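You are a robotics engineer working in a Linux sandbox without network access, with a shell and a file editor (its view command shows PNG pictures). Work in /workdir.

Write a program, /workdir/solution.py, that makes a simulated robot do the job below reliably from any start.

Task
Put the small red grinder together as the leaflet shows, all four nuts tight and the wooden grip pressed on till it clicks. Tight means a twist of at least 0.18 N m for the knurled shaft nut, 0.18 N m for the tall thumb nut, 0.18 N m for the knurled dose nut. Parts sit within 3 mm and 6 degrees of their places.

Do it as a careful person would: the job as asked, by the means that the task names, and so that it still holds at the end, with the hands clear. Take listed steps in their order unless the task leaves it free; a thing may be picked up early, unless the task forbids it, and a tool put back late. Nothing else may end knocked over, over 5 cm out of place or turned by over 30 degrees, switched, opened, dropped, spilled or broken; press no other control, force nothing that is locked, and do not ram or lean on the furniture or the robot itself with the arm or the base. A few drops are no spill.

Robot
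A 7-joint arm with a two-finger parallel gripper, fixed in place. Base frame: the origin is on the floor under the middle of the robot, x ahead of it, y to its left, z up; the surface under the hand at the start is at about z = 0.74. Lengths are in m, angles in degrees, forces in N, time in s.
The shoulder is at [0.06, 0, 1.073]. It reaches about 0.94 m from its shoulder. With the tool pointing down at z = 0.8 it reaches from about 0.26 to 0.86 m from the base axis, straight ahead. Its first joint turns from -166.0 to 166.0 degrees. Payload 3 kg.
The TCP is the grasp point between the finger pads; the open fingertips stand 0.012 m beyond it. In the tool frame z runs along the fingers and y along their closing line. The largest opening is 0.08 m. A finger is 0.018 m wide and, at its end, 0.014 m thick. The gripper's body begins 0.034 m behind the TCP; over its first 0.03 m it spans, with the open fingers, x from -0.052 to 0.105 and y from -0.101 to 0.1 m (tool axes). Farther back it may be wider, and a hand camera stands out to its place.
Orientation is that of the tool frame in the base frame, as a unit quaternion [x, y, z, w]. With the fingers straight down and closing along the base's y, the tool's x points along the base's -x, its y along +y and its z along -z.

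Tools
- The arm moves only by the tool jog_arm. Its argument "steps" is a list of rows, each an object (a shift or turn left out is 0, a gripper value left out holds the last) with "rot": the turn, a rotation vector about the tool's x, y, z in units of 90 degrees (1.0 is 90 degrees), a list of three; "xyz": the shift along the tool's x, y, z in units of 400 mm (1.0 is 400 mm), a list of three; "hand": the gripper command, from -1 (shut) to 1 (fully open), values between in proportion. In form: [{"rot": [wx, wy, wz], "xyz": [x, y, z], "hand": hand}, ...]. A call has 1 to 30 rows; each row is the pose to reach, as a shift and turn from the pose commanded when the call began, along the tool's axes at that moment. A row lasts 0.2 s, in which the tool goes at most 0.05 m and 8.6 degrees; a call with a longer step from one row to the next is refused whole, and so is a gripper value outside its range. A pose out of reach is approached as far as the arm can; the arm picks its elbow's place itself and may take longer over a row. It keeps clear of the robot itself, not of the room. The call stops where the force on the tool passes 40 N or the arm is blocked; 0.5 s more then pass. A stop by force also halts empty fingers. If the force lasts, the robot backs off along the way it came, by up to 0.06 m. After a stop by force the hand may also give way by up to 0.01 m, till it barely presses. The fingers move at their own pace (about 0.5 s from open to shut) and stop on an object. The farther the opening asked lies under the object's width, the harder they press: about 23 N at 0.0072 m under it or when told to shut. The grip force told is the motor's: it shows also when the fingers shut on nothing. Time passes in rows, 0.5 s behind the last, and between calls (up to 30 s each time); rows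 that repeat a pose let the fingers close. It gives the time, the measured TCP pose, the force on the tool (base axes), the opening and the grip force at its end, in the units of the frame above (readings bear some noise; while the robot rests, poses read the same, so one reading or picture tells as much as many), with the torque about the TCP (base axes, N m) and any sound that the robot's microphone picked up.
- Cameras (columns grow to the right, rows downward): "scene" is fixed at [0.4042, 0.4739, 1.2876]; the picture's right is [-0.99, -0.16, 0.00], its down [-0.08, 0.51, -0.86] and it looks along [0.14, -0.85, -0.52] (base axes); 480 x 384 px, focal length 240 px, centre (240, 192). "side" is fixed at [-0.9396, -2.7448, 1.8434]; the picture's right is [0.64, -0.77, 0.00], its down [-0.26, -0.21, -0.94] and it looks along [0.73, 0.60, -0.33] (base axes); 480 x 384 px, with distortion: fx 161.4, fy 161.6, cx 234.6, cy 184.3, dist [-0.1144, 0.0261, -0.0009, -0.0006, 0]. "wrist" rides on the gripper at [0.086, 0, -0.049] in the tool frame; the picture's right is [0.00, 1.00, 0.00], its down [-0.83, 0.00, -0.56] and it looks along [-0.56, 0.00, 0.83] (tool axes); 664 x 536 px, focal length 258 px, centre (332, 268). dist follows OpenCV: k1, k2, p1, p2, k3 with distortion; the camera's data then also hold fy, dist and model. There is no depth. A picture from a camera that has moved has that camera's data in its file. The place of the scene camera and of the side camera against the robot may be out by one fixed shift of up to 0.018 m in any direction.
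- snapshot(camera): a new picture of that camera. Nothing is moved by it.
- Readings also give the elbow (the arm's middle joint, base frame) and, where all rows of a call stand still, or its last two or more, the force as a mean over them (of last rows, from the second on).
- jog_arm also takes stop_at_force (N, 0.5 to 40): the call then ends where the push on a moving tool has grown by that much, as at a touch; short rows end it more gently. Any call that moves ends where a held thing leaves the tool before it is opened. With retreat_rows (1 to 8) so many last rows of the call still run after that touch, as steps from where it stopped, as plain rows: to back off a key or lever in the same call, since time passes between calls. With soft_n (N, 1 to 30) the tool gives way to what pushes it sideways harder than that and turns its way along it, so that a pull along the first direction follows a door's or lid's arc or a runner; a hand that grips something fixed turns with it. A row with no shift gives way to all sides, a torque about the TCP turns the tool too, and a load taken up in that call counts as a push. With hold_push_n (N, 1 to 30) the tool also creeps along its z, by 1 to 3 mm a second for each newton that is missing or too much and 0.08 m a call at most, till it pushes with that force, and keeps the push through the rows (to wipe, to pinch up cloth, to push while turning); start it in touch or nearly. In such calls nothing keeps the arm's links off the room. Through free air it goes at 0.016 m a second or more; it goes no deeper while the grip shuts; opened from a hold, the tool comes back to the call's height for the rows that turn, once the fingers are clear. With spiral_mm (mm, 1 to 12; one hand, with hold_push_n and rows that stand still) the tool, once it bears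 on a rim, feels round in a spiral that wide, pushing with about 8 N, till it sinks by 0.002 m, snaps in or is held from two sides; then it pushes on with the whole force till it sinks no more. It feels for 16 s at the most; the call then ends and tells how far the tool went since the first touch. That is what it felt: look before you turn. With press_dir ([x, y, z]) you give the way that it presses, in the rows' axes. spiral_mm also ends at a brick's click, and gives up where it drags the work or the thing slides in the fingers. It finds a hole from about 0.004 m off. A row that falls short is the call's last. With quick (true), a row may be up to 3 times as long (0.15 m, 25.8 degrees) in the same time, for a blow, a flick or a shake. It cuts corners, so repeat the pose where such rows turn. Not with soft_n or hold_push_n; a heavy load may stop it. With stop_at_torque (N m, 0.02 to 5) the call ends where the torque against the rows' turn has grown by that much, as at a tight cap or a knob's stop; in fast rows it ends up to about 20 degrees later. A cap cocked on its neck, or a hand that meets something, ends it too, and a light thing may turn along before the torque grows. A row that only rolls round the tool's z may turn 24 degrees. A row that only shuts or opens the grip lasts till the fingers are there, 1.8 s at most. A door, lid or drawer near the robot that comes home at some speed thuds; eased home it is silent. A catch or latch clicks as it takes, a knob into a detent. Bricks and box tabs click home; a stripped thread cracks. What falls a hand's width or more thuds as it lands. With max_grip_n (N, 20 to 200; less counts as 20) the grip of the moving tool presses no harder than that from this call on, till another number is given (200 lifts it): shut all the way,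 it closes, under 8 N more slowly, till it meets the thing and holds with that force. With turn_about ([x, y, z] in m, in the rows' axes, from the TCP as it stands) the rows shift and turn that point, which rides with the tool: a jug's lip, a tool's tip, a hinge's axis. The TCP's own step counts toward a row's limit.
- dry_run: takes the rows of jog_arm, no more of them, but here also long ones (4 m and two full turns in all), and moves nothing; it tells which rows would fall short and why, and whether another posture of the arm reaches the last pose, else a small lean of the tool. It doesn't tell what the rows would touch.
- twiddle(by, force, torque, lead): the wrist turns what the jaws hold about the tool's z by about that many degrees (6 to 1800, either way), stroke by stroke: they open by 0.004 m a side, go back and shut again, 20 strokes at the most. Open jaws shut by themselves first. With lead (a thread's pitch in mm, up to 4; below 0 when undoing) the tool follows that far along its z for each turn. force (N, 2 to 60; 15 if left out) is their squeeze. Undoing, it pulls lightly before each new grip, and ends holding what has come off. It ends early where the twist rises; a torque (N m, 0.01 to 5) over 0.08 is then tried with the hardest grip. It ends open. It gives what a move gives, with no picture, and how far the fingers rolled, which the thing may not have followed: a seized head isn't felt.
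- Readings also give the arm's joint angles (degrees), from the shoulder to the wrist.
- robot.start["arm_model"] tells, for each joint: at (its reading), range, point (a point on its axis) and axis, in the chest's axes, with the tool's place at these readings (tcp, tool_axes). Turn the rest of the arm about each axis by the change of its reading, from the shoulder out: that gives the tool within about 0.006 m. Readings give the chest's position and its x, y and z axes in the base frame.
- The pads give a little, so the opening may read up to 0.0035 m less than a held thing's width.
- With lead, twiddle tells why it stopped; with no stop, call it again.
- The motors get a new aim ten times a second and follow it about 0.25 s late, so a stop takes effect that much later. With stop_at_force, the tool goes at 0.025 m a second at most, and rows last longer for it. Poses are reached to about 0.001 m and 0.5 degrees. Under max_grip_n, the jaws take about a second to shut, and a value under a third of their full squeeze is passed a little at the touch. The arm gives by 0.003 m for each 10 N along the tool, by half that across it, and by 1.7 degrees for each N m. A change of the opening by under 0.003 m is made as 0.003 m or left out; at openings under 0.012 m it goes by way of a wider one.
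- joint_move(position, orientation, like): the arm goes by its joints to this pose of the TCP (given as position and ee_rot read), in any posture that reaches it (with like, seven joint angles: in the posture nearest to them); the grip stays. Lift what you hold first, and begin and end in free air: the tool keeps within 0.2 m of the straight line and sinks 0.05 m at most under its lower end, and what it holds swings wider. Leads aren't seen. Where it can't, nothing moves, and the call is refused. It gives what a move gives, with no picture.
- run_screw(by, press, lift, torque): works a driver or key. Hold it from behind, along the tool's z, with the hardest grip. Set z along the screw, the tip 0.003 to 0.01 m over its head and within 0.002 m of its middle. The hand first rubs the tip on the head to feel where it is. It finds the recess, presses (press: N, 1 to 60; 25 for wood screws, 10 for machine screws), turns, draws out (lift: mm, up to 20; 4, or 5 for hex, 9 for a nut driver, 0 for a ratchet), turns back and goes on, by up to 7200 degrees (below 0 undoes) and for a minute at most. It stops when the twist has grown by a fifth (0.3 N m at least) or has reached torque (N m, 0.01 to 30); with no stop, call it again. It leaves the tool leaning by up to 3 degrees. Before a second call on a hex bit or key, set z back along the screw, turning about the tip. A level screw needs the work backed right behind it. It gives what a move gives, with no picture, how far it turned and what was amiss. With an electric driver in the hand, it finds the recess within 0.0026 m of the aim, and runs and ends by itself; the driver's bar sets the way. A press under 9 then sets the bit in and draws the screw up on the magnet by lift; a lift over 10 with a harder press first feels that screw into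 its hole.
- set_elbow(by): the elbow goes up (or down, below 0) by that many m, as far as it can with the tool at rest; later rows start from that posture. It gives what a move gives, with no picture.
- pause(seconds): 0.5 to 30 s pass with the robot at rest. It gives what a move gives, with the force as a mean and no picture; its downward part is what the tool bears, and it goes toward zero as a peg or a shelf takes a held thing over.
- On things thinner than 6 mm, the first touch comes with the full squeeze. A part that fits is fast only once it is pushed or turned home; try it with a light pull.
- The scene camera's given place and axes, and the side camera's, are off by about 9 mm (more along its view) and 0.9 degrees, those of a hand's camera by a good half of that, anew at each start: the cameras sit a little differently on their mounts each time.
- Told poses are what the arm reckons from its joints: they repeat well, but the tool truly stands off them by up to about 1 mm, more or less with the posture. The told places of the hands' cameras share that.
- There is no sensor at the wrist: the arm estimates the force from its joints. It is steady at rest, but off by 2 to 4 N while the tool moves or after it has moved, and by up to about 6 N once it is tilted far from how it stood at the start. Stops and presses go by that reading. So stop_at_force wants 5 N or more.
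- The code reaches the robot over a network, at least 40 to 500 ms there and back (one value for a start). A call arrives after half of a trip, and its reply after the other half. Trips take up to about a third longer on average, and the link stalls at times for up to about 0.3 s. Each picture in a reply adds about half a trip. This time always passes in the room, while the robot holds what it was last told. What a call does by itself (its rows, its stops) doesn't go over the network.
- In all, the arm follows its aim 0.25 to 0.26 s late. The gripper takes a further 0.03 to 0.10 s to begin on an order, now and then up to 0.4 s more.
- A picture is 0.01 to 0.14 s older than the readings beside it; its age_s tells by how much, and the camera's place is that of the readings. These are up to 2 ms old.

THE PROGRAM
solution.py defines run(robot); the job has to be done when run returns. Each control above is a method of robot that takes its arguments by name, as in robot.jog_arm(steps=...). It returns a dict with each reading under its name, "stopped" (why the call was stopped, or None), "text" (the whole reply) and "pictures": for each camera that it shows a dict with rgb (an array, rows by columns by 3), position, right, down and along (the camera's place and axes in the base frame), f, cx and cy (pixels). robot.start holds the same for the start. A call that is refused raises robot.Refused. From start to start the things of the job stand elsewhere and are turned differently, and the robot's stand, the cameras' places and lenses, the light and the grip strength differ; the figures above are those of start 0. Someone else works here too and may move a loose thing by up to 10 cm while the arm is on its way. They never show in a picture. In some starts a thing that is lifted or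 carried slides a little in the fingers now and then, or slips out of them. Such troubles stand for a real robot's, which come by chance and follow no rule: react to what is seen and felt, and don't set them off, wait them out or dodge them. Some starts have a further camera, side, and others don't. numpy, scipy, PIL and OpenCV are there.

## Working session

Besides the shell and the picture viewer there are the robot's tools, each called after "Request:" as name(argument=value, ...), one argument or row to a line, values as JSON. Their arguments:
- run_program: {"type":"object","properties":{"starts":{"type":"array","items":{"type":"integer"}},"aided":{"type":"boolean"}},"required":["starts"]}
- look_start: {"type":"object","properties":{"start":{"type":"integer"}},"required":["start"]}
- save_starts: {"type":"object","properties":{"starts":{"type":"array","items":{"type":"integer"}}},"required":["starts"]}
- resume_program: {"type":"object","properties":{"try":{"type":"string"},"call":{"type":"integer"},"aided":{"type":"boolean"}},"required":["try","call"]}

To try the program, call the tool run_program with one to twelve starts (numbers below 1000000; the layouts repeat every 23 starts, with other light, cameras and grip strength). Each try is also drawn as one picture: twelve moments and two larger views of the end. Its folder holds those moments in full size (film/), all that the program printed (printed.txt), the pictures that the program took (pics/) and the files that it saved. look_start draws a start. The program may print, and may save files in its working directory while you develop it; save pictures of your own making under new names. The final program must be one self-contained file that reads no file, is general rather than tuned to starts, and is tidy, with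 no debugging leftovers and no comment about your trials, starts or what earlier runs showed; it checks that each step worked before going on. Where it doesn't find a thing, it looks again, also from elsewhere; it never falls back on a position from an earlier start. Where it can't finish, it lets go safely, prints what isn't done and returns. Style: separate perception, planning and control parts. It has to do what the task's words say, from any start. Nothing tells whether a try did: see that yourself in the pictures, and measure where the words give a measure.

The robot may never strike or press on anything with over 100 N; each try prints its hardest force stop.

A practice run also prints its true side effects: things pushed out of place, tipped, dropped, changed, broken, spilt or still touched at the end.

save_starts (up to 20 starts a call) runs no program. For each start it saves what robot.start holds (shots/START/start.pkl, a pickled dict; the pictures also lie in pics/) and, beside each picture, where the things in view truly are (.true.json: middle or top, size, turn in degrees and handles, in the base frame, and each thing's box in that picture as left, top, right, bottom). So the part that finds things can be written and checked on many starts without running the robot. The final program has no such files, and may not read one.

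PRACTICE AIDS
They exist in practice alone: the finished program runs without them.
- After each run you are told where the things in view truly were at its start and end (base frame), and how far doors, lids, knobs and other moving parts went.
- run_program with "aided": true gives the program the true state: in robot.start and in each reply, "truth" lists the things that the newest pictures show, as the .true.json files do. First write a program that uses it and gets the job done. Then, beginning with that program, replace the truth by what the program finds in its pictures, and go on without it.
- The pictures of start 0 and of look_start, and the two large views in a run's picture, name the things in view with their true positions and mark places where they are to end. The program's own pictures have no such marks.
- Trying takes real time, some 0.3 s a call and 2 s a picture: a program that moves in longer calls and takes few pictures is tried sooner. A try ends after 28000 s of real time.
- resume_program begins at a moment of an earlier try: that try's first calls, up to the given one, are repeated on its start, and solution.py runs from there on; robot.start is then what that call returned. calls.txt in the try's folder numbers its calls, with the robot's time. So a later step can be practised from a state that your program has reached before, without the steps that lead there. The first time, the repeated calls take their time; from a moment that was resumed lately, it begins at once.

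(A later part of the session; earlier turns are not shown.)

```bash
cd /workdir && cat src/f_plan.py
```

```text
def surface(shape, step):
    points = shape.skin(step)
    return np.float32(points[shape.distance(points) > -0.1 * step])


@functools.lru_cache(maxsize=None)
def finger_points(opening):
    return surface(Shape(*finger_blocks(opening, opening)), 4 * MM)


def placed(poses, points):
    """The points as each of the poses places them; x, y and z come first."""
    poses = np.float32(poses).transpose(1, 0, 2)[:3]
    return poses[..., :3] @ np.float32(points.T) + poses[..., 3:]


HAND_POINTS = surface(HAND, 11 * MM)
HAND_CORNERS = np.vstack([solid.hull() for solid in HAND.solids])
# Margins in mm, from the least that will do, and the cost of having none wider.
FINGER_MARGINS = ((1, 3.0), (2, 1.5), (3.5, 0.5), (6, 0.0))
HAND_MARGINS = ((3.5, 3.0), (7, 1.0), (13, 0.0))
PLAYS = ((6.5, 0.0), (4.5, 0.5), (2.8, 1.5))


class Relief:
    """The tops and undersides of things over a square of level cells."""

    def __init__(self, things, middle, reach, cell):
        self.low = np.float32(middle[:2]) - reach
        self.cell = cell
        self.size = int(2 * reach / cell)
        layers = np.full((2, self.size ** 2), -9, np.float32)
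        for thing in things:
            if (np.abs(thing.low + thing.high - 2 * middle) < thing.high - thing.low + 2 * reach)[:2].all():
                points = placed(thing.pose[None], thing.shape.skin(1.3 * cell))[:, 0]
                for layer, sign in zip(layers, (1, -1)):
                    np.maximum.at(layer, self.cells(points), sign * points[2])
        layers = layers.reshape(2, self.size, self.size)
        layers[:, [0, -1]] = layers[:, :, [0, -1]] = -9
        self.layers = [cv2.morphologyEx(layer, cv2.MORPH_CLOSE, np.ones((3, 3))) for layer in layers]
        self.grown = {}

    def cells(self, points):
        row, column = (np.clip((points[axis] - self.low[axis]) / self.cell, 0, self.size - 1).astype(np.int32)
                       for axis in (0, 1))
        return row * self.size + column

    def layer(self, index, margin):
        """The tops (0) or the negated undersides (1), grown by a margin in mm."""
        if (index, margin) not in self.grown:
            grow = cv2.dilate if margin > 0 else cv2.erode
            disc = cv2.getStructuringElement(cv2.MORPH_ELLIPSE, (2 * round(abs(margin) * MM / self.cell) + 1,) * 2)
            layer = grow(self.layers[index], disc) + np.float32(margin * MM)
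            layer[[0, -1]] = layer[:, [0, -1]] = -9
            self.grown[index, margin] = layer.ravel()
        return self.grown[index, margin]

    def crowding(self, points, margins, way=()):
        """The cost, for each set of points, of leaving by the corners of a way and then straight up."""
        costs = np.zeros(points.shape[1])
        stops = [np.zeros(3)] + [start + share * (end - start) for start, end in zip([np.zeros(3), *way], way)
                                 for share in (0.1, 0.25, 0.5, 0.75, 1)]
        for stop in stops:
            moved = points + np.float32(np.atleast_2d(stop)).T[..., None]
            cells, here = self.cells(moved), np.full(len(costs), np.inf)
            for margin, cost in margins:
                clear = moved[2] > self.layer(0, margin)[cells]
                if stop is not stops[-1]:
                    clear |= -moved[2] > self.layer(1, margin)[cells]
                here[clear.all(axis=1)] = cost
            costs = np.maximum(costs, here)
        return costs

    def clears(self, points, margin, way=()):
        return self.crowding(points, [(margin, 0.0)], way) == 0

    def covers(self, points):
        """Whether something hangs or lies over any of the points."""
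        undersides = -self.layer(1, -1.5)[self.cells(points)]
        return ((undersides > points[2] + 4 * MM) & (undersides < 8)).any()


class Room:
    """What the arm has to keep clear of: things, and a level floor."""

    def __init__(self, things, floor=TABLE):
        self.things = list(things)
        self.floor = floor
        self.reliefs = {}

    def without(self, thing):
        return Room([other for other in self.things if other is not thing], self.floor)

    def whole(self):
        return Relief(self.things, np.zeros(3), 1.2, 4 * MM)

    def about(self, point):
        key = tuple(np.round(point[:2] / 0.05))
        if key not in self.reliefs:
            self.reliefs[key] = Relief(self.things, np.r_[key, 0] * 0.05, 0.26, MM)
        return self.reliefs[key]

    def heights(self, points):
        return points[2].min(axis=-1) - self.floor

    def crowding(self, balls):
        """The cost, for each set of the arm's balls, of being so near to things."""
        gaps = balls[..., 2].min(axis=1) - self.floor
        for thing in self.things:
            near = ((balls > thing.low - 80 * MM) & (balls < thing.high + 80 * MM)).all(axis=2)
            if near.any():
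                np.minimum.at(gaps, np.nonzero(near)[0], thing.shape.distance(apply(inverse(thing.pose), balls[near])))
        return np.where(gaps > 51 * MM, 6 * np.maximum(0, (78 * MM - gaps) / (27 * MM)) ** 2, np.inf)


class Grasps:
    """Poses of the tool in a thing's frame. A row holds one grasp and those that the thing's symmetry makes of it."""

    def __init__(self, kind, grasps):
        poses, self.widths, self.costs = map(np.array, zip(*grasps))
        count = kind.folds or 36
        turns = np.array([frame(rotation=turn(Z * 2 * np.pi * index / count)) for index in range(count)])
        self.poses = turns @ poses[:, None]


@functools.lru_cache(maxsize=None)
def all_grasps(kind):
    """Every pinch across the thing's axis, with the tool leaning any way about the fingers' closing line."""
    leans = np.r_[0:45:5, 45:141 if kind.rolls else 61:7.5] * DEG
    grasps = []
    for hold, lean in itertools.product(kind.holds, np.r_[leans, -leans[1:]]):
        rotation = turn(Y * lean) @ np.diag([-1.0, 1, -1])
        lowest = hold.floor + 1.8 * MM + 8.6 * MM * np.cos(lean) + 9 * MM * abs(np.sin(lean))
        yaws = np.arange(0, 360 / kind.folds, 360 / hold.turns) * DEG if kind.folds else [0.0]
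        for (rank, height), place, back in itertools.product(
                enumerate(np.unique(np.maximum(hold.heights, lowest))), hold.places, hold.backs if lean else [0]):
            pose = frame(np.r_[place, height] + back * np.sign(lean) * X - PAD_MIDDLE * rotation[:, 2], rotation)
            line = apply(inverse(pose), np.r_[place, 0] + np.linspace(*hold.span, 100)[:, None] * Z)
            contact = np.mean(np.abs(line[:, ::2] - [0, PAD_MIDDLE]).max(axis=1) < 8.5 * MM) * np.ptp(hold.span)
            cost = hold.cost + 0.4 * rank + back / (6 * MM) + 2 * max(0.0, 1 - contact / (9 * MM))
            for yaw in yaws if contact > 4 * MM else ():
                turned = frame(rotation=turn(Z * yaw)) @ pose
                if kind.shape.distance(apply(turned, finger_points(hold.width + 2 * MM))).min() > 0.2 * MM:
                    grasps.append((turned, hold.width, cost))
    return Grasps(kind, grasps)


@functools.lru_cache(maxsize=None)
def slanting_grasps(kind):
    """Pinches of a lying thing by its ends or corners: good enough to shift it, but not to fit it."""
    skin, grasps = kind.shape.skin(MM), []
    skin = skin[np.abs(skin[:, 0]) < 3 * MM]
    for slant, height, lean, back in itertools.product(
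            np.arange(-70, 71, 10) * DEG, np.linspace(0.2, 0.8, 5) * kind.shape.high[2],
            np.arange(-40, 41, 10) * DEG, np.array([0, 3.5]) * MM):
        flat = turn(X * slant) @ np.array([-Y, Z, -X]).T
        strip = (skin - height * Z) @ flat
        strip = strip[np.abs(strip[:, 0]) < 9 * MM]
        ends = np.array([strip[side * strip[:, 1] > (side * strip[:, 1]).max() - 0.4 * MM].mean(axis=0) for side in (-1, 1)])
        width, skew = round(np.ptp(strip[:, 1]) / (2 * MM)) * 2 * MM, np.abs(ends[:, 0]).max()
        if skew < 5.5 * MM:
            pose = frame(height * Z + flat @ [0, ends[:, 1].mean(), -back], flat @ turn(Y * lean)) @ frame(-PAD_MIDDLE * Z)
            if kind.shape.distance(apply(pose, finger_points(width + 4 * MM))).min() > 0.2 * MM:
                grasps.append((pose, width, (skew + back) / (3 * MM)))
    return Grasps(kind, grasps)


class Access(NamedTuple):
    """How the hand gets at a thing: its way out when open, and its way out when it holds the thing."""
    cost: float
    thing: Thing
    grasp: np.ndarray
    joints: np.ndarray
    width: float
    opening: float
    open_way: tuple
    held_way: tuple


class Site:
    """The ways to get at a thing at one pose among others, worked out as they are asked for.

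    For a place where the thing is to be put, held_way says how it gets there.
    """

    def __init__(self, chain, others, thing, grasps, held_way=None, cost=0.0):
        self.chain = chain
        self.others = others
        self.thing = thing
        self.grasps = grasps
        self.held_way = held_way
        self.tools = thing.pose @ grasps.poses
        lean = np.arccos(np.clip(-self.tools[..., 2, 2], -1, 1))
        lowest = self.tools[..., 2, 3] + (self.tools[..., 2, :3] @ HAND_CORNERS.T).min(axis=-1) - others.floor
        self.costs = np.where(lean < 75 * DEG, cost + (lean / (30 * DEG)) ** 2, np.inf)
        self.costs += np.where(lowest > 3.5 * MM, np.maximum(0, 1 - lowest / (10 * MM)), np.inf)
        self.accesses = {}

    def own(self):
        return Relief([self.thing], self.thing.middle, self.thing.shape.span + 20 * MM, MM)

    def lifts(self):
        """The ways by which the thing itself can leave its place, and their costs."""
        if self.held_way is not None:
            return [(self.held_way, 0.0)]
        points = placed(self.thing.pose[None], self.thing.shape.skin(2 * MM))
        near, rise = self.others.about(self.thing.middle), 4 * MM * Z
        ways = [(rise, rise + 45 * MM * level(angle)) for angle in np.arange(0, 360, 30) * DEG]
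        return [((), 0.0)] * (not near.covers(points)) + [(way, 1.5) for way in ways if near.clears(points, -1.5, way)[0]]

    def best(self, rows):
        """For each row of grasps, the cheapest access or None."""
        fresh = [row for row in rows if row not in self.accesses]
        self.accesses.update(dict.fromkeys(fresh))
        for width in np.unique(self.grasps.widths[fresh]):
            wanted = np.isin(np.arange(len(self.costs)), fresh) & (self.grasps.widths == width)
            chosen = np.argwhere(np.isfinite(self.costs) & wanted[:, None])
            for (row, _), access in zip(chosen, self.assess(tuple(chosen.T), width) if len(chosen) else ()):
                if access.cost < (self.accesses[row].cost if self.accesses[row] else np.inf):
                    self.accesses[row] = access
        return [self.accesses[row] for row in rows]

    def assess(self, chosen, width):
        tools, near = self.tools[chosen], self.others.about(self.thing.middle)
        hand, shut = placed(tools, HAND_POINTS), placed(tools, finger_points(width))
        costs, openings, backed = np.full(len(tools), np.inf), np.zeros(len(tools)), np.zeros(len(tools), bool)
        back = -60 * MM * tools[:, :3, 2]
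        for slanting in (False, True):
            rest = np.flatnonzero((costs > 2) & (tools[:, 2, 2] > -0.98) if slanting else costs > 0)
            way = (back[rest],) if slanting else ()
            extra = slanting + near.crowding(hand[:, rest], HAND_MARGINS, way)
            extra[~self.own.clears(hand[:, rest], HAND_MARGINS[0][0], way)] = np.inf
            for play, cost in PLAYS:
                opening = max(width + 2 * play * MM, 13 * MM)
                live = extra + cost < costs[rest]
                index, live_way = rest[live], tuple(corner[live] for corner in way)
                fingers = placed(tools[index], finger_points(opening))
                total = extra[live] + cost + near.crowding(fingers, FINGER_MARGINS, live_way)
                better = (total < costs[index]) & self.own.clears(fingers, 1, live_way) & (self.others.heights(fingers) > MM)
                costs[index[better]], openings[index[better]], backed[index[better]] = total[better], opening, slanting
        lift = np.full(len(tools), -1)
        for number, (way, cost) in enumerate(self.lifts):
            rest = np.flatnonzero(np.isfinite(costs) & (lift < 0))
            extra = 0.5 * near.crowding(shut[:, rest], FINGER_MARGINS, way) + cost
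            good = np.isfinite(extra) & near.clears(hand[:, rest], HAND_MARGINS[0][0], way)
            costs[rest[good]] += extra[good]
            lift[rest[good]] = number
        costs[lift < 0] = np.inf
        joints, live = np.zeros((len(tools), 7)), lift >= 0
        if live.any():
            joints[live], slack = self.chain.solve(tools[live])
            costs[live] += (self.costs[chosen][live] + self.chain.strain(joints[live], slack)
                            + self.others.crowding(self.chain.links(joints[live])))
        return [Access(costs[index], self.thing, grasp, joints[index], width, openings[index],
                       (back[index],) if backed[index] else (), self.lifts[lift[index]][0] if live[index] else ())
                for index, grasp in enumerate(self.grasps.poses[chosen])]


class Transfer(NamedTuple):
    cost: float
    pick: Access
    place: Access


def pair(picks, places, limit=np.inf):
    """The cheapest way to take a thing from one of the picks to one of the places without letting go."""
    costs, best = picks[0].grasps.costs, None
    for pick, place in itertools.product(picks, places) if picks[0].lifts else ():
        bounds = costs + pick.costs.min(axis=1) + place.costs.min(axis=1)
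        order = np.argsort(bounds)
        for rows in np.array_split(order, 1 + pick.costs.size // 150):
            rows = rows[bounds[rows] < limit]
            if not len(rows):
                break
            rows = [row for row, first in zip(rows, pick.best(rows))
                    if first and costs[row] + first.cost + place.costs[row].min() < limit]
            for row, first, last in zip(rows, pick.best(rows), place.best(rows)):
                if last and costs[row] + first.cost + last.cost < limit:
                    best = Transfer(costs[row] + first.cost + last.cost, first, last)
                    limit = best.cost
    return best


def raised(tool, height):
    """The tool's pose lifted, if need be, till the fingertips are at that height."""
    return shifted(tool, max(0.0, height - apply(tool, finger_points(30 * MM))[:, 2].min()) * Z)


def gaze(target, distance, azimuth, lean):
    """A camera that looks at the target, leaning from straight down toward the azimuth."""
    rotation = turn(Z * azimuth) @ turn(-Y * lean) @ np.array([Y, X, -Z])
    return frame(target - distance * rotation[:, 2], rotation)


class Planner:
    """Chooses grasps, places to look from and ways between them."""

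    def __init__(self, chain):
        self.chain = chain
        self.shunned = []

    def seats(self, others, step, body, grasps):
        """The sites at which a step's part may be let go: on its seat or, where that is too tight, just above."""
        return [Site(self.chain, others, Thing(step.kind, shifted(step.landing(body), drop * Z)), grasps,
                     tuple(body[:3, :3] @ corner for corner in step.way), drop / (2.5 * MM)) for drop in step.drops]

    def spare_spot(self, others, thing):
        """The spot among the things on the table that is farthest from them and still in easy reach."""
        relief = Room(others.things + [thing]).whole
        feet = [(other.pose[1::-1, 3] - relief.low) / relief.cell for other in others.things if other.kind is not EASEL]
        among = cv2.fillConvexPoly(np.zeros((relief.size,) * 2, np.uint8), cv2.convexHull(np.int32(feet)), 1)
        cells = np.nonzero(among)
        free, lofty, inside = (cv2.distanceTransform(np.uint8(mask), cv2.DIST_L2, 5)[cells] * relief.cell
                               for mask in (relief.layers[0] < 0, relief.layers[0] < TABLE + 40 * MM, among))
        spots = np.transpose(cells) * relief.cell + relief.low
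        merits = (np.minimum(free, thing.shape.span + max(0.06, 2 * thing.shape.high[2]))
                  + 0.4 * np.minimum(lofty, 0.15) + 0.2 * np.minimum(inside, 0.05)
                  - 30 * (np.linalg.norm(spots, axis=1) - 0.56) ** 4 - 0.02 * np.linalg.norm(spots - thing.middle[:2], axis=1))
        return np.r_[spots[merits.argmax()], TABLE]

    def spare_places(self, others, thing, grasps):
        """Sites on a spare spot, with the thing turned every way in which it can rest."""
        spot = self.spare_spot(others, thing)
        rests = [(0, 0.0), (90, 0.0), (102, 0.5), (115, 1.5)] if thing.kind.rolls else [(0, 0.0)]
        return [Site(self.chain, others, Thing(thing.kind, frame(spot, turn(Z * yaw * DEG)) @ thing.kind.resting(tilt)),
                     grasps, (), cost)
                for tilt, cost in rests for yaw in (range(0, 360, 45) if tilt or thing.kind.folds else [0])]

    def picks(self, others, thing, grasps):
        """The sites at which the thing can be picked up. Grasps like those that have failed there cost more."""
        sites = [Site(self.chain, others, version, grasps) for version in thing.versions()]
        for site, tool in itertools.product(sites, self.shunned):
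            if np.linalg.norm(tool[:3, 3] - thing.middle) < thing.shape.span + 10 * MM:
                site.costs += 3 * np.exp(-((site.tools - tool)[..., :3, :3] ** 2).sum(axis=(2, 3)) / 0.4)
        return sites

    def placing(self, sites):
        """The best access at any of the sites, for a thing that is already held."""
        return min(filter(None, (site.best([0])[0] for site in sites)), key=lambda access: access.cost, default=None)

    def transfer(self, room, thing, step, body):
        """The next move that brings the thing to the step's seat, and whether it ends there.

        If it cannot go there at once, it is put down elsewhere to be gripped anew, or a neighbour is put aside.
        """
        others, grasps = room.without(thing), all_grasps(thing.kind)
        picks, seats = self.picks(others, thing, grasps), self.seats(others, step, body, grasps)
        direct = pair(picks, seats)
        if direct and direct.cost < 11:
            return direct, True
        move = self.freeing(room, thing) or self.detour(others, picks, seats, direct.cost + 3 if direct else np.inf)
        if not move and not direct and thing.lying:
            move = self.aside(room, thing, slanting_grasps(thing.kind))
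        return (move, False) if move else (direct, True)

    def detour(self, others, picks, seats, limit):
        """The best move to a spare place from which the thing can go on to its seat."""
        best, thing, grasps = None, picks[0].thing, picks[0].grasps
        for place in self.spare_places(others, thing, grasps):
            first = pair(picks, [place], limit)
            if first:
                settled = Thing(thing.kind, thing.kind.settled(place.thing.pose))
                second = pair(self.picks(others, settled, grasps), seats, min(limit - first.cost, 11))
                if second:
                    best, limit = first, 0.85 * (first.cost + second.cost)
        return best

    def aside(self, room, thing, grasps, limit=np.inf):
        others = room.without(thing)
        return pair(self.picks(others, thing, grasps), self.spare_places(others, thing, grasps), limit)

    def freeing(self, room, thing):
        """A move that takes away a loose neighbour that is in the way."""
        points, effort = thing.points(), self.effort(room.things, thing, 12)
        gaps = {other: other.shape.distance(apply(inverse(other.pose), points)).min() - (other.high[2] - TABLE)
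                for other in room.things if other.loose and other is not thing}
        near = [other for other in sorted(gaps, key=gaps.get) if gaps[other] < 0.05]
        for gone in [[other] for other in near] + [near] * (len(near) > 1):
            if self.effort([other for other in room.things if other not in gone], thing, 12) < effort - 2:
                for other in gone:
                    move = self.aside(room, other, all_grasps(other.kind), 12)
                    if move:
                        return move
        return None

    def effort(self, things, thing, limit):
        """The least cost of getting at the thing among the others, up to a limit."""
        sites = self.picks(Room(things).without(thing), thing, all_grasps(thing.kind))
        there_and_back = pair(sites, sites, 2 * limit)
        return there_and_back.pick.cost if there_and_back else limit

    def walled_in(self, room, thing, earlier, body):
        """Whether the parts of the earlier steps, once fitted, will be in the arm's way to the thing."""
        fixed = [other for other in room.things if not other.loose]
        later = self.effort(fixed + [Thing(step.kind, body @ step.seat) for step in earlier], thing, 12)
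        return later > 4 and later > self.effort(fixed, thing, 12) + 1.5

    def vantage(self, room, joints, mount, points, distance, earlier=(), leans=(34, 22, 46, 10, 58)):
        """A tool pose and posture from which the camera sees the points, from another side than the earlier views."""
        target = points.mean(axis=0)
        choices = list(itertools.product((1, 1.2, 1.45, 1.8), range(len(leans)), np.arange(0, 360, 20) * DEG))
        cameras = np.array([gaze(target, scale * distance, azimuth, leans[rank] * DEG) for scale, rank, azimuth in choices])
        tools = cameras @ inverse(mount.true)
        postures, slack = self.chain.solve(tools)
        moving = placed(tools, np.vstack([HAND_POINTS, finger_points(0.08)]))
        costs = (np.array([3 * (scale - 1) + 0.25 * rank for scale, rank, _ in choices])
                 + self.chain.strain(postures, slack) + 0.2 * np.abs(postures - joints).max(axis=1)
                 + 3 * room.crowding(self.chain.links(postures)))
        costs[~room.whole.clears(moving, 24) | (moving[2].min(axis=1) < max(room.floor, TABLE + 0.1) + 20 * MM)] = np.inf
        for view in earlier:
            angle = np.arccos(np.clip(cameras[:, :3, 2] @ unit(target - view.camera[:3, 3]), -1, 1))
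            costs += 4 * np.maximum(0, 1 - angle / (55 * DEG))
        screens = [(thing.shape, thing.pose) for thing in room.things if thing.high[2] > points[:, 2].min() + 20 * MM]
        best, limit = None, np.inf
        for index in np.argsort(costs):
            if costs[index] >= limit:
                break
            cost = costs[index] + 6 * screened(points, cameras[index, :3, 3], screens).mean()
            if cost < limit:
                best, limit = (tools[index], postures[index]), cost - 0.2
        return best

    def stance(self, room, tools, opening):
        """Of some tool poses, the one that has the most room and the easiest posture, with that posture."""
        postures, slack = self.chain.solve(tools)
        near = room.about(tools[0, :3, 3])
        costs = (self.chain.strain(postures, slack) + room.crowding(self.chain.links(postures))
                 + near.crowding(placed(tools, HAND_POINTS), HAND_MARGINS)
                 + near.crowding(placed(tools, finger_points(opening)), FINGER_MARGINS))
        return (tools[costs.argmin()], postures[costs.argmin()]) if costs.min() < np.inf else None

    def climb(self, tool, joints, height):
        """How the tool gets up to a height: the pose to which it can rise straight, and the postures from there on."""
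        rise = max(0.0, height - tool[2, 3])
        straight = np.array([shifted(tool, share * rise * Z) for share in np.linspace(0, 1, 2 + int(rise / 0.025))])
        postures, slack = self.chain.solve(straight, joints)
        top = np.argmin(np.r_[slack[1:] > min(slack[0] - DEG, 6 * DEG), False] & np.r_[slack[1:] >= 0, False])
        if top == len(straight) - 1:
            return straight[top], [postures[top]]
        easier = unit(tool[:3, 3] * [1, 1, 0]) * np.sign(0.55 - np.linalg.norm(tool[:2, 3]))
        further, slack = self.chain.solve(np.array([shifted(straight[-1], shift * easier) for shift in (0.03, 0.06, 0.1, 0.16)]),
                                          postures[top])
        return straight[top], [postures[top], *further[slack > 6 * DEG][:1]]

    def route(self, room, start, joints, goal, goal_joints, carried):
        """Legs of tool poses from start to goal: up, across as the joints swing, and down.

        carried are the points of the fingers and of what they hold, in the tool's frame. On the way
        across they stay above all that is loose, since it may have been moved.
        """
        moving = np.vstack([HAND_POINTS, carried])
        lowest = max(room.floor, TABLE + 0.1) + 15 * MM
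        for height in np.arange(min(start[2, 3], goal[2, 3]), TABLE + 0.6, 0.02):
            (first, rising), (last, sinking) = self.climb(start, joints, height), self.climb(goal, goal_joints, height)
            corners = rising + sinking[::-1]
            postures = np.vstack([np.linspace(one, other, 2 + int(np.abs(other - one).max() / (1.5 * DEG)))
                                  for one, other in zip(corners, corners[1:])])
            arc = self.chain.forward(postures)[0]
            points = placed(arc, moving)
            free = (points[2].min(axis=1) > lowest) & room.whole.clears(points, 16) & (room.crowding(self.chain.links(postures)) < 1.5)
            for corner, ends in ((first, rising), (last, sinking)):
                if len(ends) > 1:
                    free |= (np.linalg.norm(arc[:, :3, 3] - corner[:3, 3], axis=1) < 0.17) & room.whole.clears(points, 4)
            if free.all():
                return [first[None], np.vstack([arc[1:-1], last[None]]), goal[None]]
        return None
```

```bash
cd /workdir && cat src/h_hand.py src/i_job.py
```

```text
class Worker:
    """Moves about the table, looks at things, picks them up and puts them down."""

    def __init__(self, robot):
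        self.arm = Arm(robot)
        self.planner = Planner(self.arm.chain)
        self.bench = None
        self.load = None
        self.grasp = None
        self.last_seen = None

    @property
    def room(self):
        """Till the table has been surveyed, the hand stays above all that may stand on it."""
        if self.bench and self.bench.surveyed:
            return Room(self.bench.things)
        return Room(self.bench.things if self.bench else [], TABLE + 0.27)

    # Moving

    def travel(self, goal, joints):
        """Goes to a pose by a free way. Near things it rises and sinks by feel."""
        arm, room, carried = self.arm, self.room, finger_points(round(self.arm.opening, 3))
        if self.load:
            carried = np.vstack([carried, apply(self.load.pose, self.load.shape.skin(6 * MM))])
        legs = self.planner.route(room, arm.aim, arm.joints, goal, joints, carried)
        if legs is None:
            raise Setback("there is no free way")
        ends = placed(np.array([arm.aim, goal]), np.vstack([HAND_POINTS, carried]))
        hemmed_in, tight = ~room.whole.clears(ends, 10) | [False, ends[2, 1].min() < TABLE + 0.1]
        arrived = ((not hemmed_in or arm.feel(legs[0][0], 12, 5 * MM)) and arm.follow(legs[:2] if tight else legs)
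                   and (not tight or arm.feel(goal, 8, 5 * MM)))
        self.check_load()
        if not arrived or apart(arm.pose, goal)[0] > 6 * MM:
            raise Setback("the arm was stopped on its way")

    def check_load(self):
        if self.load and abs(self.arm.opening - self.load.opening) > min(5 * MM, self.load.opening / 2):
            raise Setback(f"the {self.load.kind.name} has slipped")

    def leave(self, way, height):
        """Draws the tool out by the corners of a way, then up till the fingers are so high."""
        start = self.arm.aim
        for corner in way:
            self.arm.feel(shifted(start, corner), 12)
        self.arm.feel(raised(self.arm.aim, height), 12)

    # Looking

    def views(self, points, distance, count=1, earlier=(), **wishes):
        """Pictures of the points from so many sides."""
        views = []
        for _ in range(count):
            stance = self.planner.vantage(self.room, self.arm.joints, self.arm.mount, points, distance,
                                          [*earlier, *views], **wishes)
            if stance:
                self.travel(*stance)
                views.append(self.arm.look())
        return views

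    def explore(self):
        """Finds the grinder, calibrates the camera on it and surveys the table."""
        arm = self.arm
        body = find_body(View(arm.robot.start["pictures"]["wrist"], arm.pose, arm.opening, arm.mount))
        ahead = heading(arm.pose[:3, 3])
        for reach, azimuth in itertools.product((0.62, 0.5, 0.75), ahead + np.radians([0, 40, -40, -80, 80])):
            if body is None:
                for view in self.views(np.array([reach * level(azimuth) + (TABLE + 0.1) * Z]), 0.4):
                    body = find_body(view)
        if body is None:
            raise Setback("the grinder is not to be seen")
        bench = self.bench = Bench(body)
        views = self.views(apply(body, np.array([[45, 0, 190]]) * MM), 0.2, 5)
        bench.calibrate(views)
        views += self.survey()
        bench.things += find_easels(bench.body.pose, views) + [Thing(NEXT_TABLE, bench.body.pose)]
        bench.search(views, 0.5)
        bench.search(views, 0.3)
        bench.surveyed = True
        self.seek()

    def survey(self, distance=0.38, earlier=(), leans=(22, 34, 10, 46)):
        patch = np.array(list(itertools.product((-60, 0, 60), (-80, 0, 80), [5])))
        places = ([(180, y, 0) for y in range(-450, 451, 225)] + [(-50, y, 0) for y in (420, 180)]
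                  + [(-150, 0, 0)] + [(-50, y, 0) for y in (-180, -420)])
        return [view for place in places for view in
                self.views(apply(self.bench.body.pose, (patch + place) * MM), distance, 1, earlier, leans=leans)]

    def seek(self, about=None):
        """Looks for whatever is missing: near a point, then all over the table, then once more from other sides."""
        bench = self.bench
        if bench.missing and about is not None:
            patch = about * [1, 1, 0] + np.array([0.08 * level(angle) + (TABLE + 0.01) * Z for angle in range(6)])
            bench.search(self.views(patch, 0.3, 3), 0.5, about)
        for distance, leans in ((0.3, (22, 34, 10, 46)), (0.3, (46, 34, 58, 22))):
            if bench.missing:
                views = self.survey(distance, leans=leans)
                bench.search(views, 0.5)
                bench.search(views, 0.3)

    def examine(self, points, distance, count):
        """Has a close look at a place on the table, and at the loose things around it."""
        views = self.views(points, distance, count)
        if not self.bench.review(views, points.mean(axis=0)):
            self.seek(points.mean(axis=0))
            raise Setback("something is not where it was")
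        return views

    # Handling

    def pick(self, access, views):
        """Grips a thing that the views show and lifts it a little."""
        arm, planned = self.arm, access.thing
        thing = min(self.bench.loose(planned.kind), key=lambda other: np.linalg.norm(other.middle - planned.middle))
        name, back, clear = thing.kind.name, (0, *access.open_way)[-1], thing.high[2] + 25 * MM
        arm.spread(access.opening)
        self.travel(raised(shifted(planned.pose @ access.grasp, back), clear), access.joints)
        view = arm.look()
        there = self.bench.confirm(thing, [view]) is not False and self.bench.confirm(thing, views + [view])
        pose = min((version.pose for version in thing.versions()), key=lambda pose: apart(pose, planned.pose)[1])
        if not there or np.greater(apart(pose, planned.pose), (3 * MM, 8 * DEG)).any():
            raise Setback(f"the {name} is not where it was")
        tool = pose @ access.grasp
        arm.follow([[raised(shifted(tool, back), clear - 8 * MM)]])
        try:
            if not all(arm.feel(shifted(tool, corner), step=3 * MM) for corner in (*access.open_way, 0)):
                raise Setback(f"something is in the way to the {name}")
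            arm.spread(0)
            if not max(access.width - 4.5 * MM, 0.7 * MM) < arm.opening < access.width + 2.5 * MM:
                raise Setback(f"the fingers did not close well on the {name}")
            view = arm.look()
            miss = apply(inverse(tool), view.tool[:3, 3]) * [1, 0, 1]
            self.load, self.grasp = Load(thing.kind, frame(-miss) @ inverse(access.grasp), view), access.grasp
        except Setback:
            self.planner.shunned.append(tool)
            arm.spread(access.opening)
            self.leave(access.open_way, clear)
            raise
        self.bench.things.remove(thing)
        start = arm.aim
        for corner in (*access.held_way, (0, *access.held_way)[-1] + 25 * MM * Z):
            arm.feel(shifted(start, corner), 12)
            self.check_load()

    def replan(self, sites):
        """The best access for the load as it now sits in the fingers; sites gives the places for some grasps."""
        self.grasp = inverse(self.load.pose)
        access = self.planner.placing(sites(Grasps(self.load.kind, [(self.grasp, self.load.opening + MM, 0.0)])))
        if access is None:
            raise Setback(f"the {self.load.kind.name} cannot be placed as it is held")
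        return access

    def bring(self, access, height, sites):
        """Carries the load till its foot is at that height over its place, and looks how it sits in the fingers.

        Gives the access, chosen anew if the load has slid, the tool's pose at the place, and the view.
        """
        for _ in range(5):
            place = access.thing.pose @ access.grasp @ inverse(self.grasp)
            hover = shifted(place, (0, *access.held_way)[-1])
            self.travel(shifted(hover, max(12 * MM, height - hover[2, 3]) * Z) @ inverse(self.load.pose), access.joints)
            view = self.arm.look()
            if self.load.track(view) < 0.4:
                raise Setback(f"the {self.load.kind.name} has shifted in the fingers")
            if np.less(apart(self.load.pose, inverse(self.grasp)), (2.5 * MM, 3 * DEG)).all():
                return access, place @ inverse(self.load.pose), view
            access = self.replan(sites)
        raise Setback(f"the {self.load.kind.name} keeps sliding in the fingers")

    def release(self, access, thing):
        self.arm.spread(access.opening)
        self.load = None
        self.bench.things.append(thing)
        self.leave(access.open_way, thing.high[2] + 20 * MM)

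    def spare_places(self, grasps):
        return self.planner.spare_places(self.room, Thing(self.load.kind, self.arm.pose @ self.load.pose), grasps)

    def set_down(self, access):
        """Puts the load on the table."""
        access, tool, _ = self.bring(access, access.thing.pose[2, 3] + 25 * MM, self.spare_places)
        self.arm.feel(shifted(tool, -2 * MM * Z), 5, 2 * MM)
        self.check_load()
        self.release(access, Thing(self.load.kind, self.load.kind.settled(access.thing.pose), loose=True))

    def shift(self, move):
        """Moves a loose thing to a spare place, once that is seen to be still free."""
        self.examine(move.place.thing.points(), 0.28, 1)
        thing = move.pick.thing
        self.pick(move.pick, self.examine(thing.points(), 0.17 + thing.shape.span, 2))
        self.set_down(move.place)

    def recover(self):
        """After a setback: frees the hand, and finds again what it held."""
        if self.load and self.arm.opening > 0.7 * MM:
            try:
                self.load.opening = self.arm.opening
                self.set_down(self.replan(self.spare_places))
            except Setback as setback:
                print(setback)
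                self.put_down_blindly()
        if self.load:
            self.bench.missing.append(self.load.kind)
            self.load = None
            self.seek(self.arm.pose[:3, 3])

    def put_down_blindly(self):
        """Lowers whatever is in the fingers onto a spare spot till it touches, and lets go."""
        arm = self.arm
        if self.load and arm.opening > 0.7 * MM:
            spot = self.planner.spare_spot(self.room, Thing(self.load.kind, arm.pose @ self.load.pose))
            tool = self.upright(spot + 15 * MM * Z, arm.opening, 2 * self.load.shape.span)
            arm.feel(tool, 5, 2 * MM)
            arm.spread(arm.opening + 14 * MM)
            self.leave((), TABLE + 0.12)

    def upright(self, point, opening, above):
        """Goes so far above a point with the tool pointing down; gives the tool's pose at the point."""
        tools = np.array([frame(point, turn(Z * yaw * DEG) @ np.diag([-1.0, 1, -1])) for yaw in range(0, 360, 15)])
        stance = self.planner.stance(self.room, tools, opening)
        if stance is None:
            raise Setback("there is no room for the hand")
        self.travel(shifted(stance[0], above * Z), stance[1])
        return stance[0]


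class Fitter(Worker):
    """Does the job: fits the parts one by one, and checks each."""

    def insert(self, step, access):
        """Lowers the load onto its seat and lets go; gives the part."""
        arm, bench, body = self.arm, self.bench, self.bench.body.pose
        entry = (body @ step.seat)[2, 3] + step.entry
        for _ in range(3):
            access, tool, view = self.bring(access, entry + 12 * MM,
                                            lambda grasps: self.planner.seats(self.room, step, body, grasps))
            tool = bench.sighted_body([view], [(self.load.shape, view.tool @ self.load.pose)]) @ inverse(body) @ tool
            depth, dropped = entry - access.thing.pose[2, 3], access.thing.pose[2, 3] > step.landing(body)[2, 3] + MM
            corners = [shifted(tool, corner) for corner in access.held_way[::-1]]
            arm.follow([[shifted((corners + [tool])[0], (depth + 4 * MM) * Z)]])
            goal = shifted(tool, (0 if dropped else -1.5 * MM) * Z)
            for pose in corners + [goal]:
                arm.feel(pose, step=2 * MM)
            self.check_load()
            if arm.pose[2, 3] - tool[2, 3] > 2.5 * MM and not corners:
                arm.search_hole(8)
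                self.check_load()
                arm.feel(frame(np.r_[arm.aim[:2, 3], goal[2, 3]], goal[:3, :3]), step=2 * MM)
            if arm.pose[2, 3] - tool[2, 3] < max(2.5 * MM, depth - 12 * MM) and np.linalg.norm((arm.pose - tool)[:2, 3]) < 6 * MM:
                part = Thing(step.kind, step.landing(body))
                self.release(access, part)
                return part
            for pose in corners[::-1]:
                arm.feel(pose, 12)
        self.planner.shunned.append(tool)
        raise Setback(f"the {step.kind.name} does not go in")

    def sits(self, part, step, pose):
        """Looks whether the part is at that pose on the grinder. If it is not, it counts as loose or lost."""
        bench = self.bench
        part.move(pose)
        views = []
        for count in (2, 1):
            views += self.views(part.points(), 0.13 + part.shape.span, count, views, leans=(46, 34, 58, 22))
            part.move(pose)
            shows = bench.inspect(part, views, step.entry)
            if shows and step.takes(part.pose, pose):
                part.move(pose)
                return True
        part.loose = True
        if not shows:
            bench.things.remove(part)
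            bench.missing.append(part.kind)
            self.seek(pose[:3, 3])
        return False

    def screw(self, step, nut):
        """Runs a nut down its thread; tells whether it came to be tight."""
        arm, opening = self.arm, 2 * nut.shape.high[0] + 12 * MM
        arm.spread(opening)
        tool = self.upright(nut.pose[:3, 3] + (nut.shape.high[2] + 3.5 * MM) * Z, opening, 25 * MM)
        tight, lowest = False, tool[2, 3] - (nut.pose[2, 3] - (self.bench.body.pose @ step.seat)[2, 3]) - 2 * MM
        if arm.feel(tool):
            for _ in range(5):
                if not tight and arm.pose[2, 3] > lowest:
                    tight = arm.twiddle(1800)
        self.leave((), nut.high[2] + 20 * MM)
        return tight

    def press(self, step, part):
        """Presses a part home with the shut fingers; tells whether it has clicked."""
        arm, top = self.arm, (self.bench.body.pose @ step.seat)[2, 3] + part.shape.high[2]
        arm.spread(0)
        tool = self.upright(np.r_[part.pose[:2, 3], top + 26 * MM], 0, 15 * MM)
        arm.feel(shifted(tool, -15 * MM * Z), step=2 * MM)
        goal = shifted(tool, -25 * MM * Z)
        arm.follow([[goal]], apart(arm.aim, goal)[0] / 29, stop_at_force=30)
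        self.leave((), part.high[2] + 20 * MM)
        return bool(arm.sounds)

    def push(self, step, part):
        """Pushes the tray to the end of its rails with the shut fingers; tells whether it got there."""
        arm, body = self.arm, self.bench.body.pose
        end = apply(body @ step.seat, [part.shape.high[0], 0, 10 * MM])
        turns = [body[:3, :3] @ turn(Y * lean * DEG) @ np.diag([-flip, flip, -1.0]) for lean in (20, 30) for flip in (1, -1)]
        tools = np.array([frame(end, rotation) @ frame((-9 * MM * np.sign(rotation[2, 0]), 0, -12 * MM)) for rotation in turns])
        stance = self.planner.stance(self.room.without(part), tools, 0)
        if stance is None:
            raise Setback("there is no room for the hand")
        start = shifted(stance[0], (step.offset[0] + 15 * MM) * body[:3, 0])
        arm.spread(0)
        self.travel(shifted(start, 30 * MM * Z), stance[1])
        if arm.feel(start):
            arm.feel(shifted(stance[0], -8 * MM * body[:3, 0]), 8, 2 * MM)
        home = apart(arm.pose, stance[0])[0] < 6 * MM
        self.leave([20 * MM * body[:3, 0]], part.high[2] + 30 * MM)
        return home

    def attempt(self, step):
        """One go at a step, or at making it possible; tells whether the step is done."""
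        bench, body = self.bench, self.bench.body.pose
        if not bench.loose(step.kind):
            self.seek()
        if not bench.loose(step.kind):
            raise Setback(f"the {step.kind.name} is not to be seen")
        thing = min(bench.loose(step.kind), key=lambda thing: self.planner.effort(bench.things, thing, 12))
        views = self.examine(thing.points(), 0.17 + thing.shape.span, 2)
        move, direct = self.planner.transfer(self.room, thing, step, body)
        if move is None:
            raise Setback(f"the hand cannot get at the {step.kind.name}")
        if not direct:
            self.shift(move)
            return False
        self.pick(move.pick, views)
        self.arm.sounds.clear()
        part = self.insert(step, move.place)
        if not self.sits(part, step, step.landing(body)):
            raise Setback(f"the {step.kind.name} does not sit right")
        if step.finish:
            done = any(getattr(self, step.finish)(step, part) for _ in range(3))
            if not (self.sits(part, step, body @ step.seat) and done):
                part.loose = True
                raise Setback(f"the {step.kind.name} is not home")
        bench.fitted.append(part)
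        return True

    def persist(self, task, tries):
        """Repeats a task till it tells that it is done, recovering from each setback."""
        for _ in range(tries):
            try:
                self.recover()
                if task():
                    return True
            except Setback as setback:
                print(setback)
        return False

    def fit(self, step):
        return self.persist(lambda: self.attempt(step), 12)

    def fetch_early(self):
        """Puts aside a part that could not be reached later, over the parts before it; tells whether none is left."""
        for index, step in enumerate(STEPS):
            for thing in self.bench.loose(step.kind):
                if self.planner.walled_in(self.room, thing, STEPS[:index], self.bench.body.pose):
                    move = self.planner.aside(self.room, thing, all_grasps(thing.kind))
                    if move:
                        self.shift(move)
                        return False
        return True

    def assemble(self):
        self.explore()
        self.persist(self.fetch_early, 6)
        for step in STEPS:
            if not self.fit(step):
                print("not done:", step.kind.name)
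                break
        self.persist(lambda: True, 3)


def run(robot):
    Fitter(robot).assemble()
```

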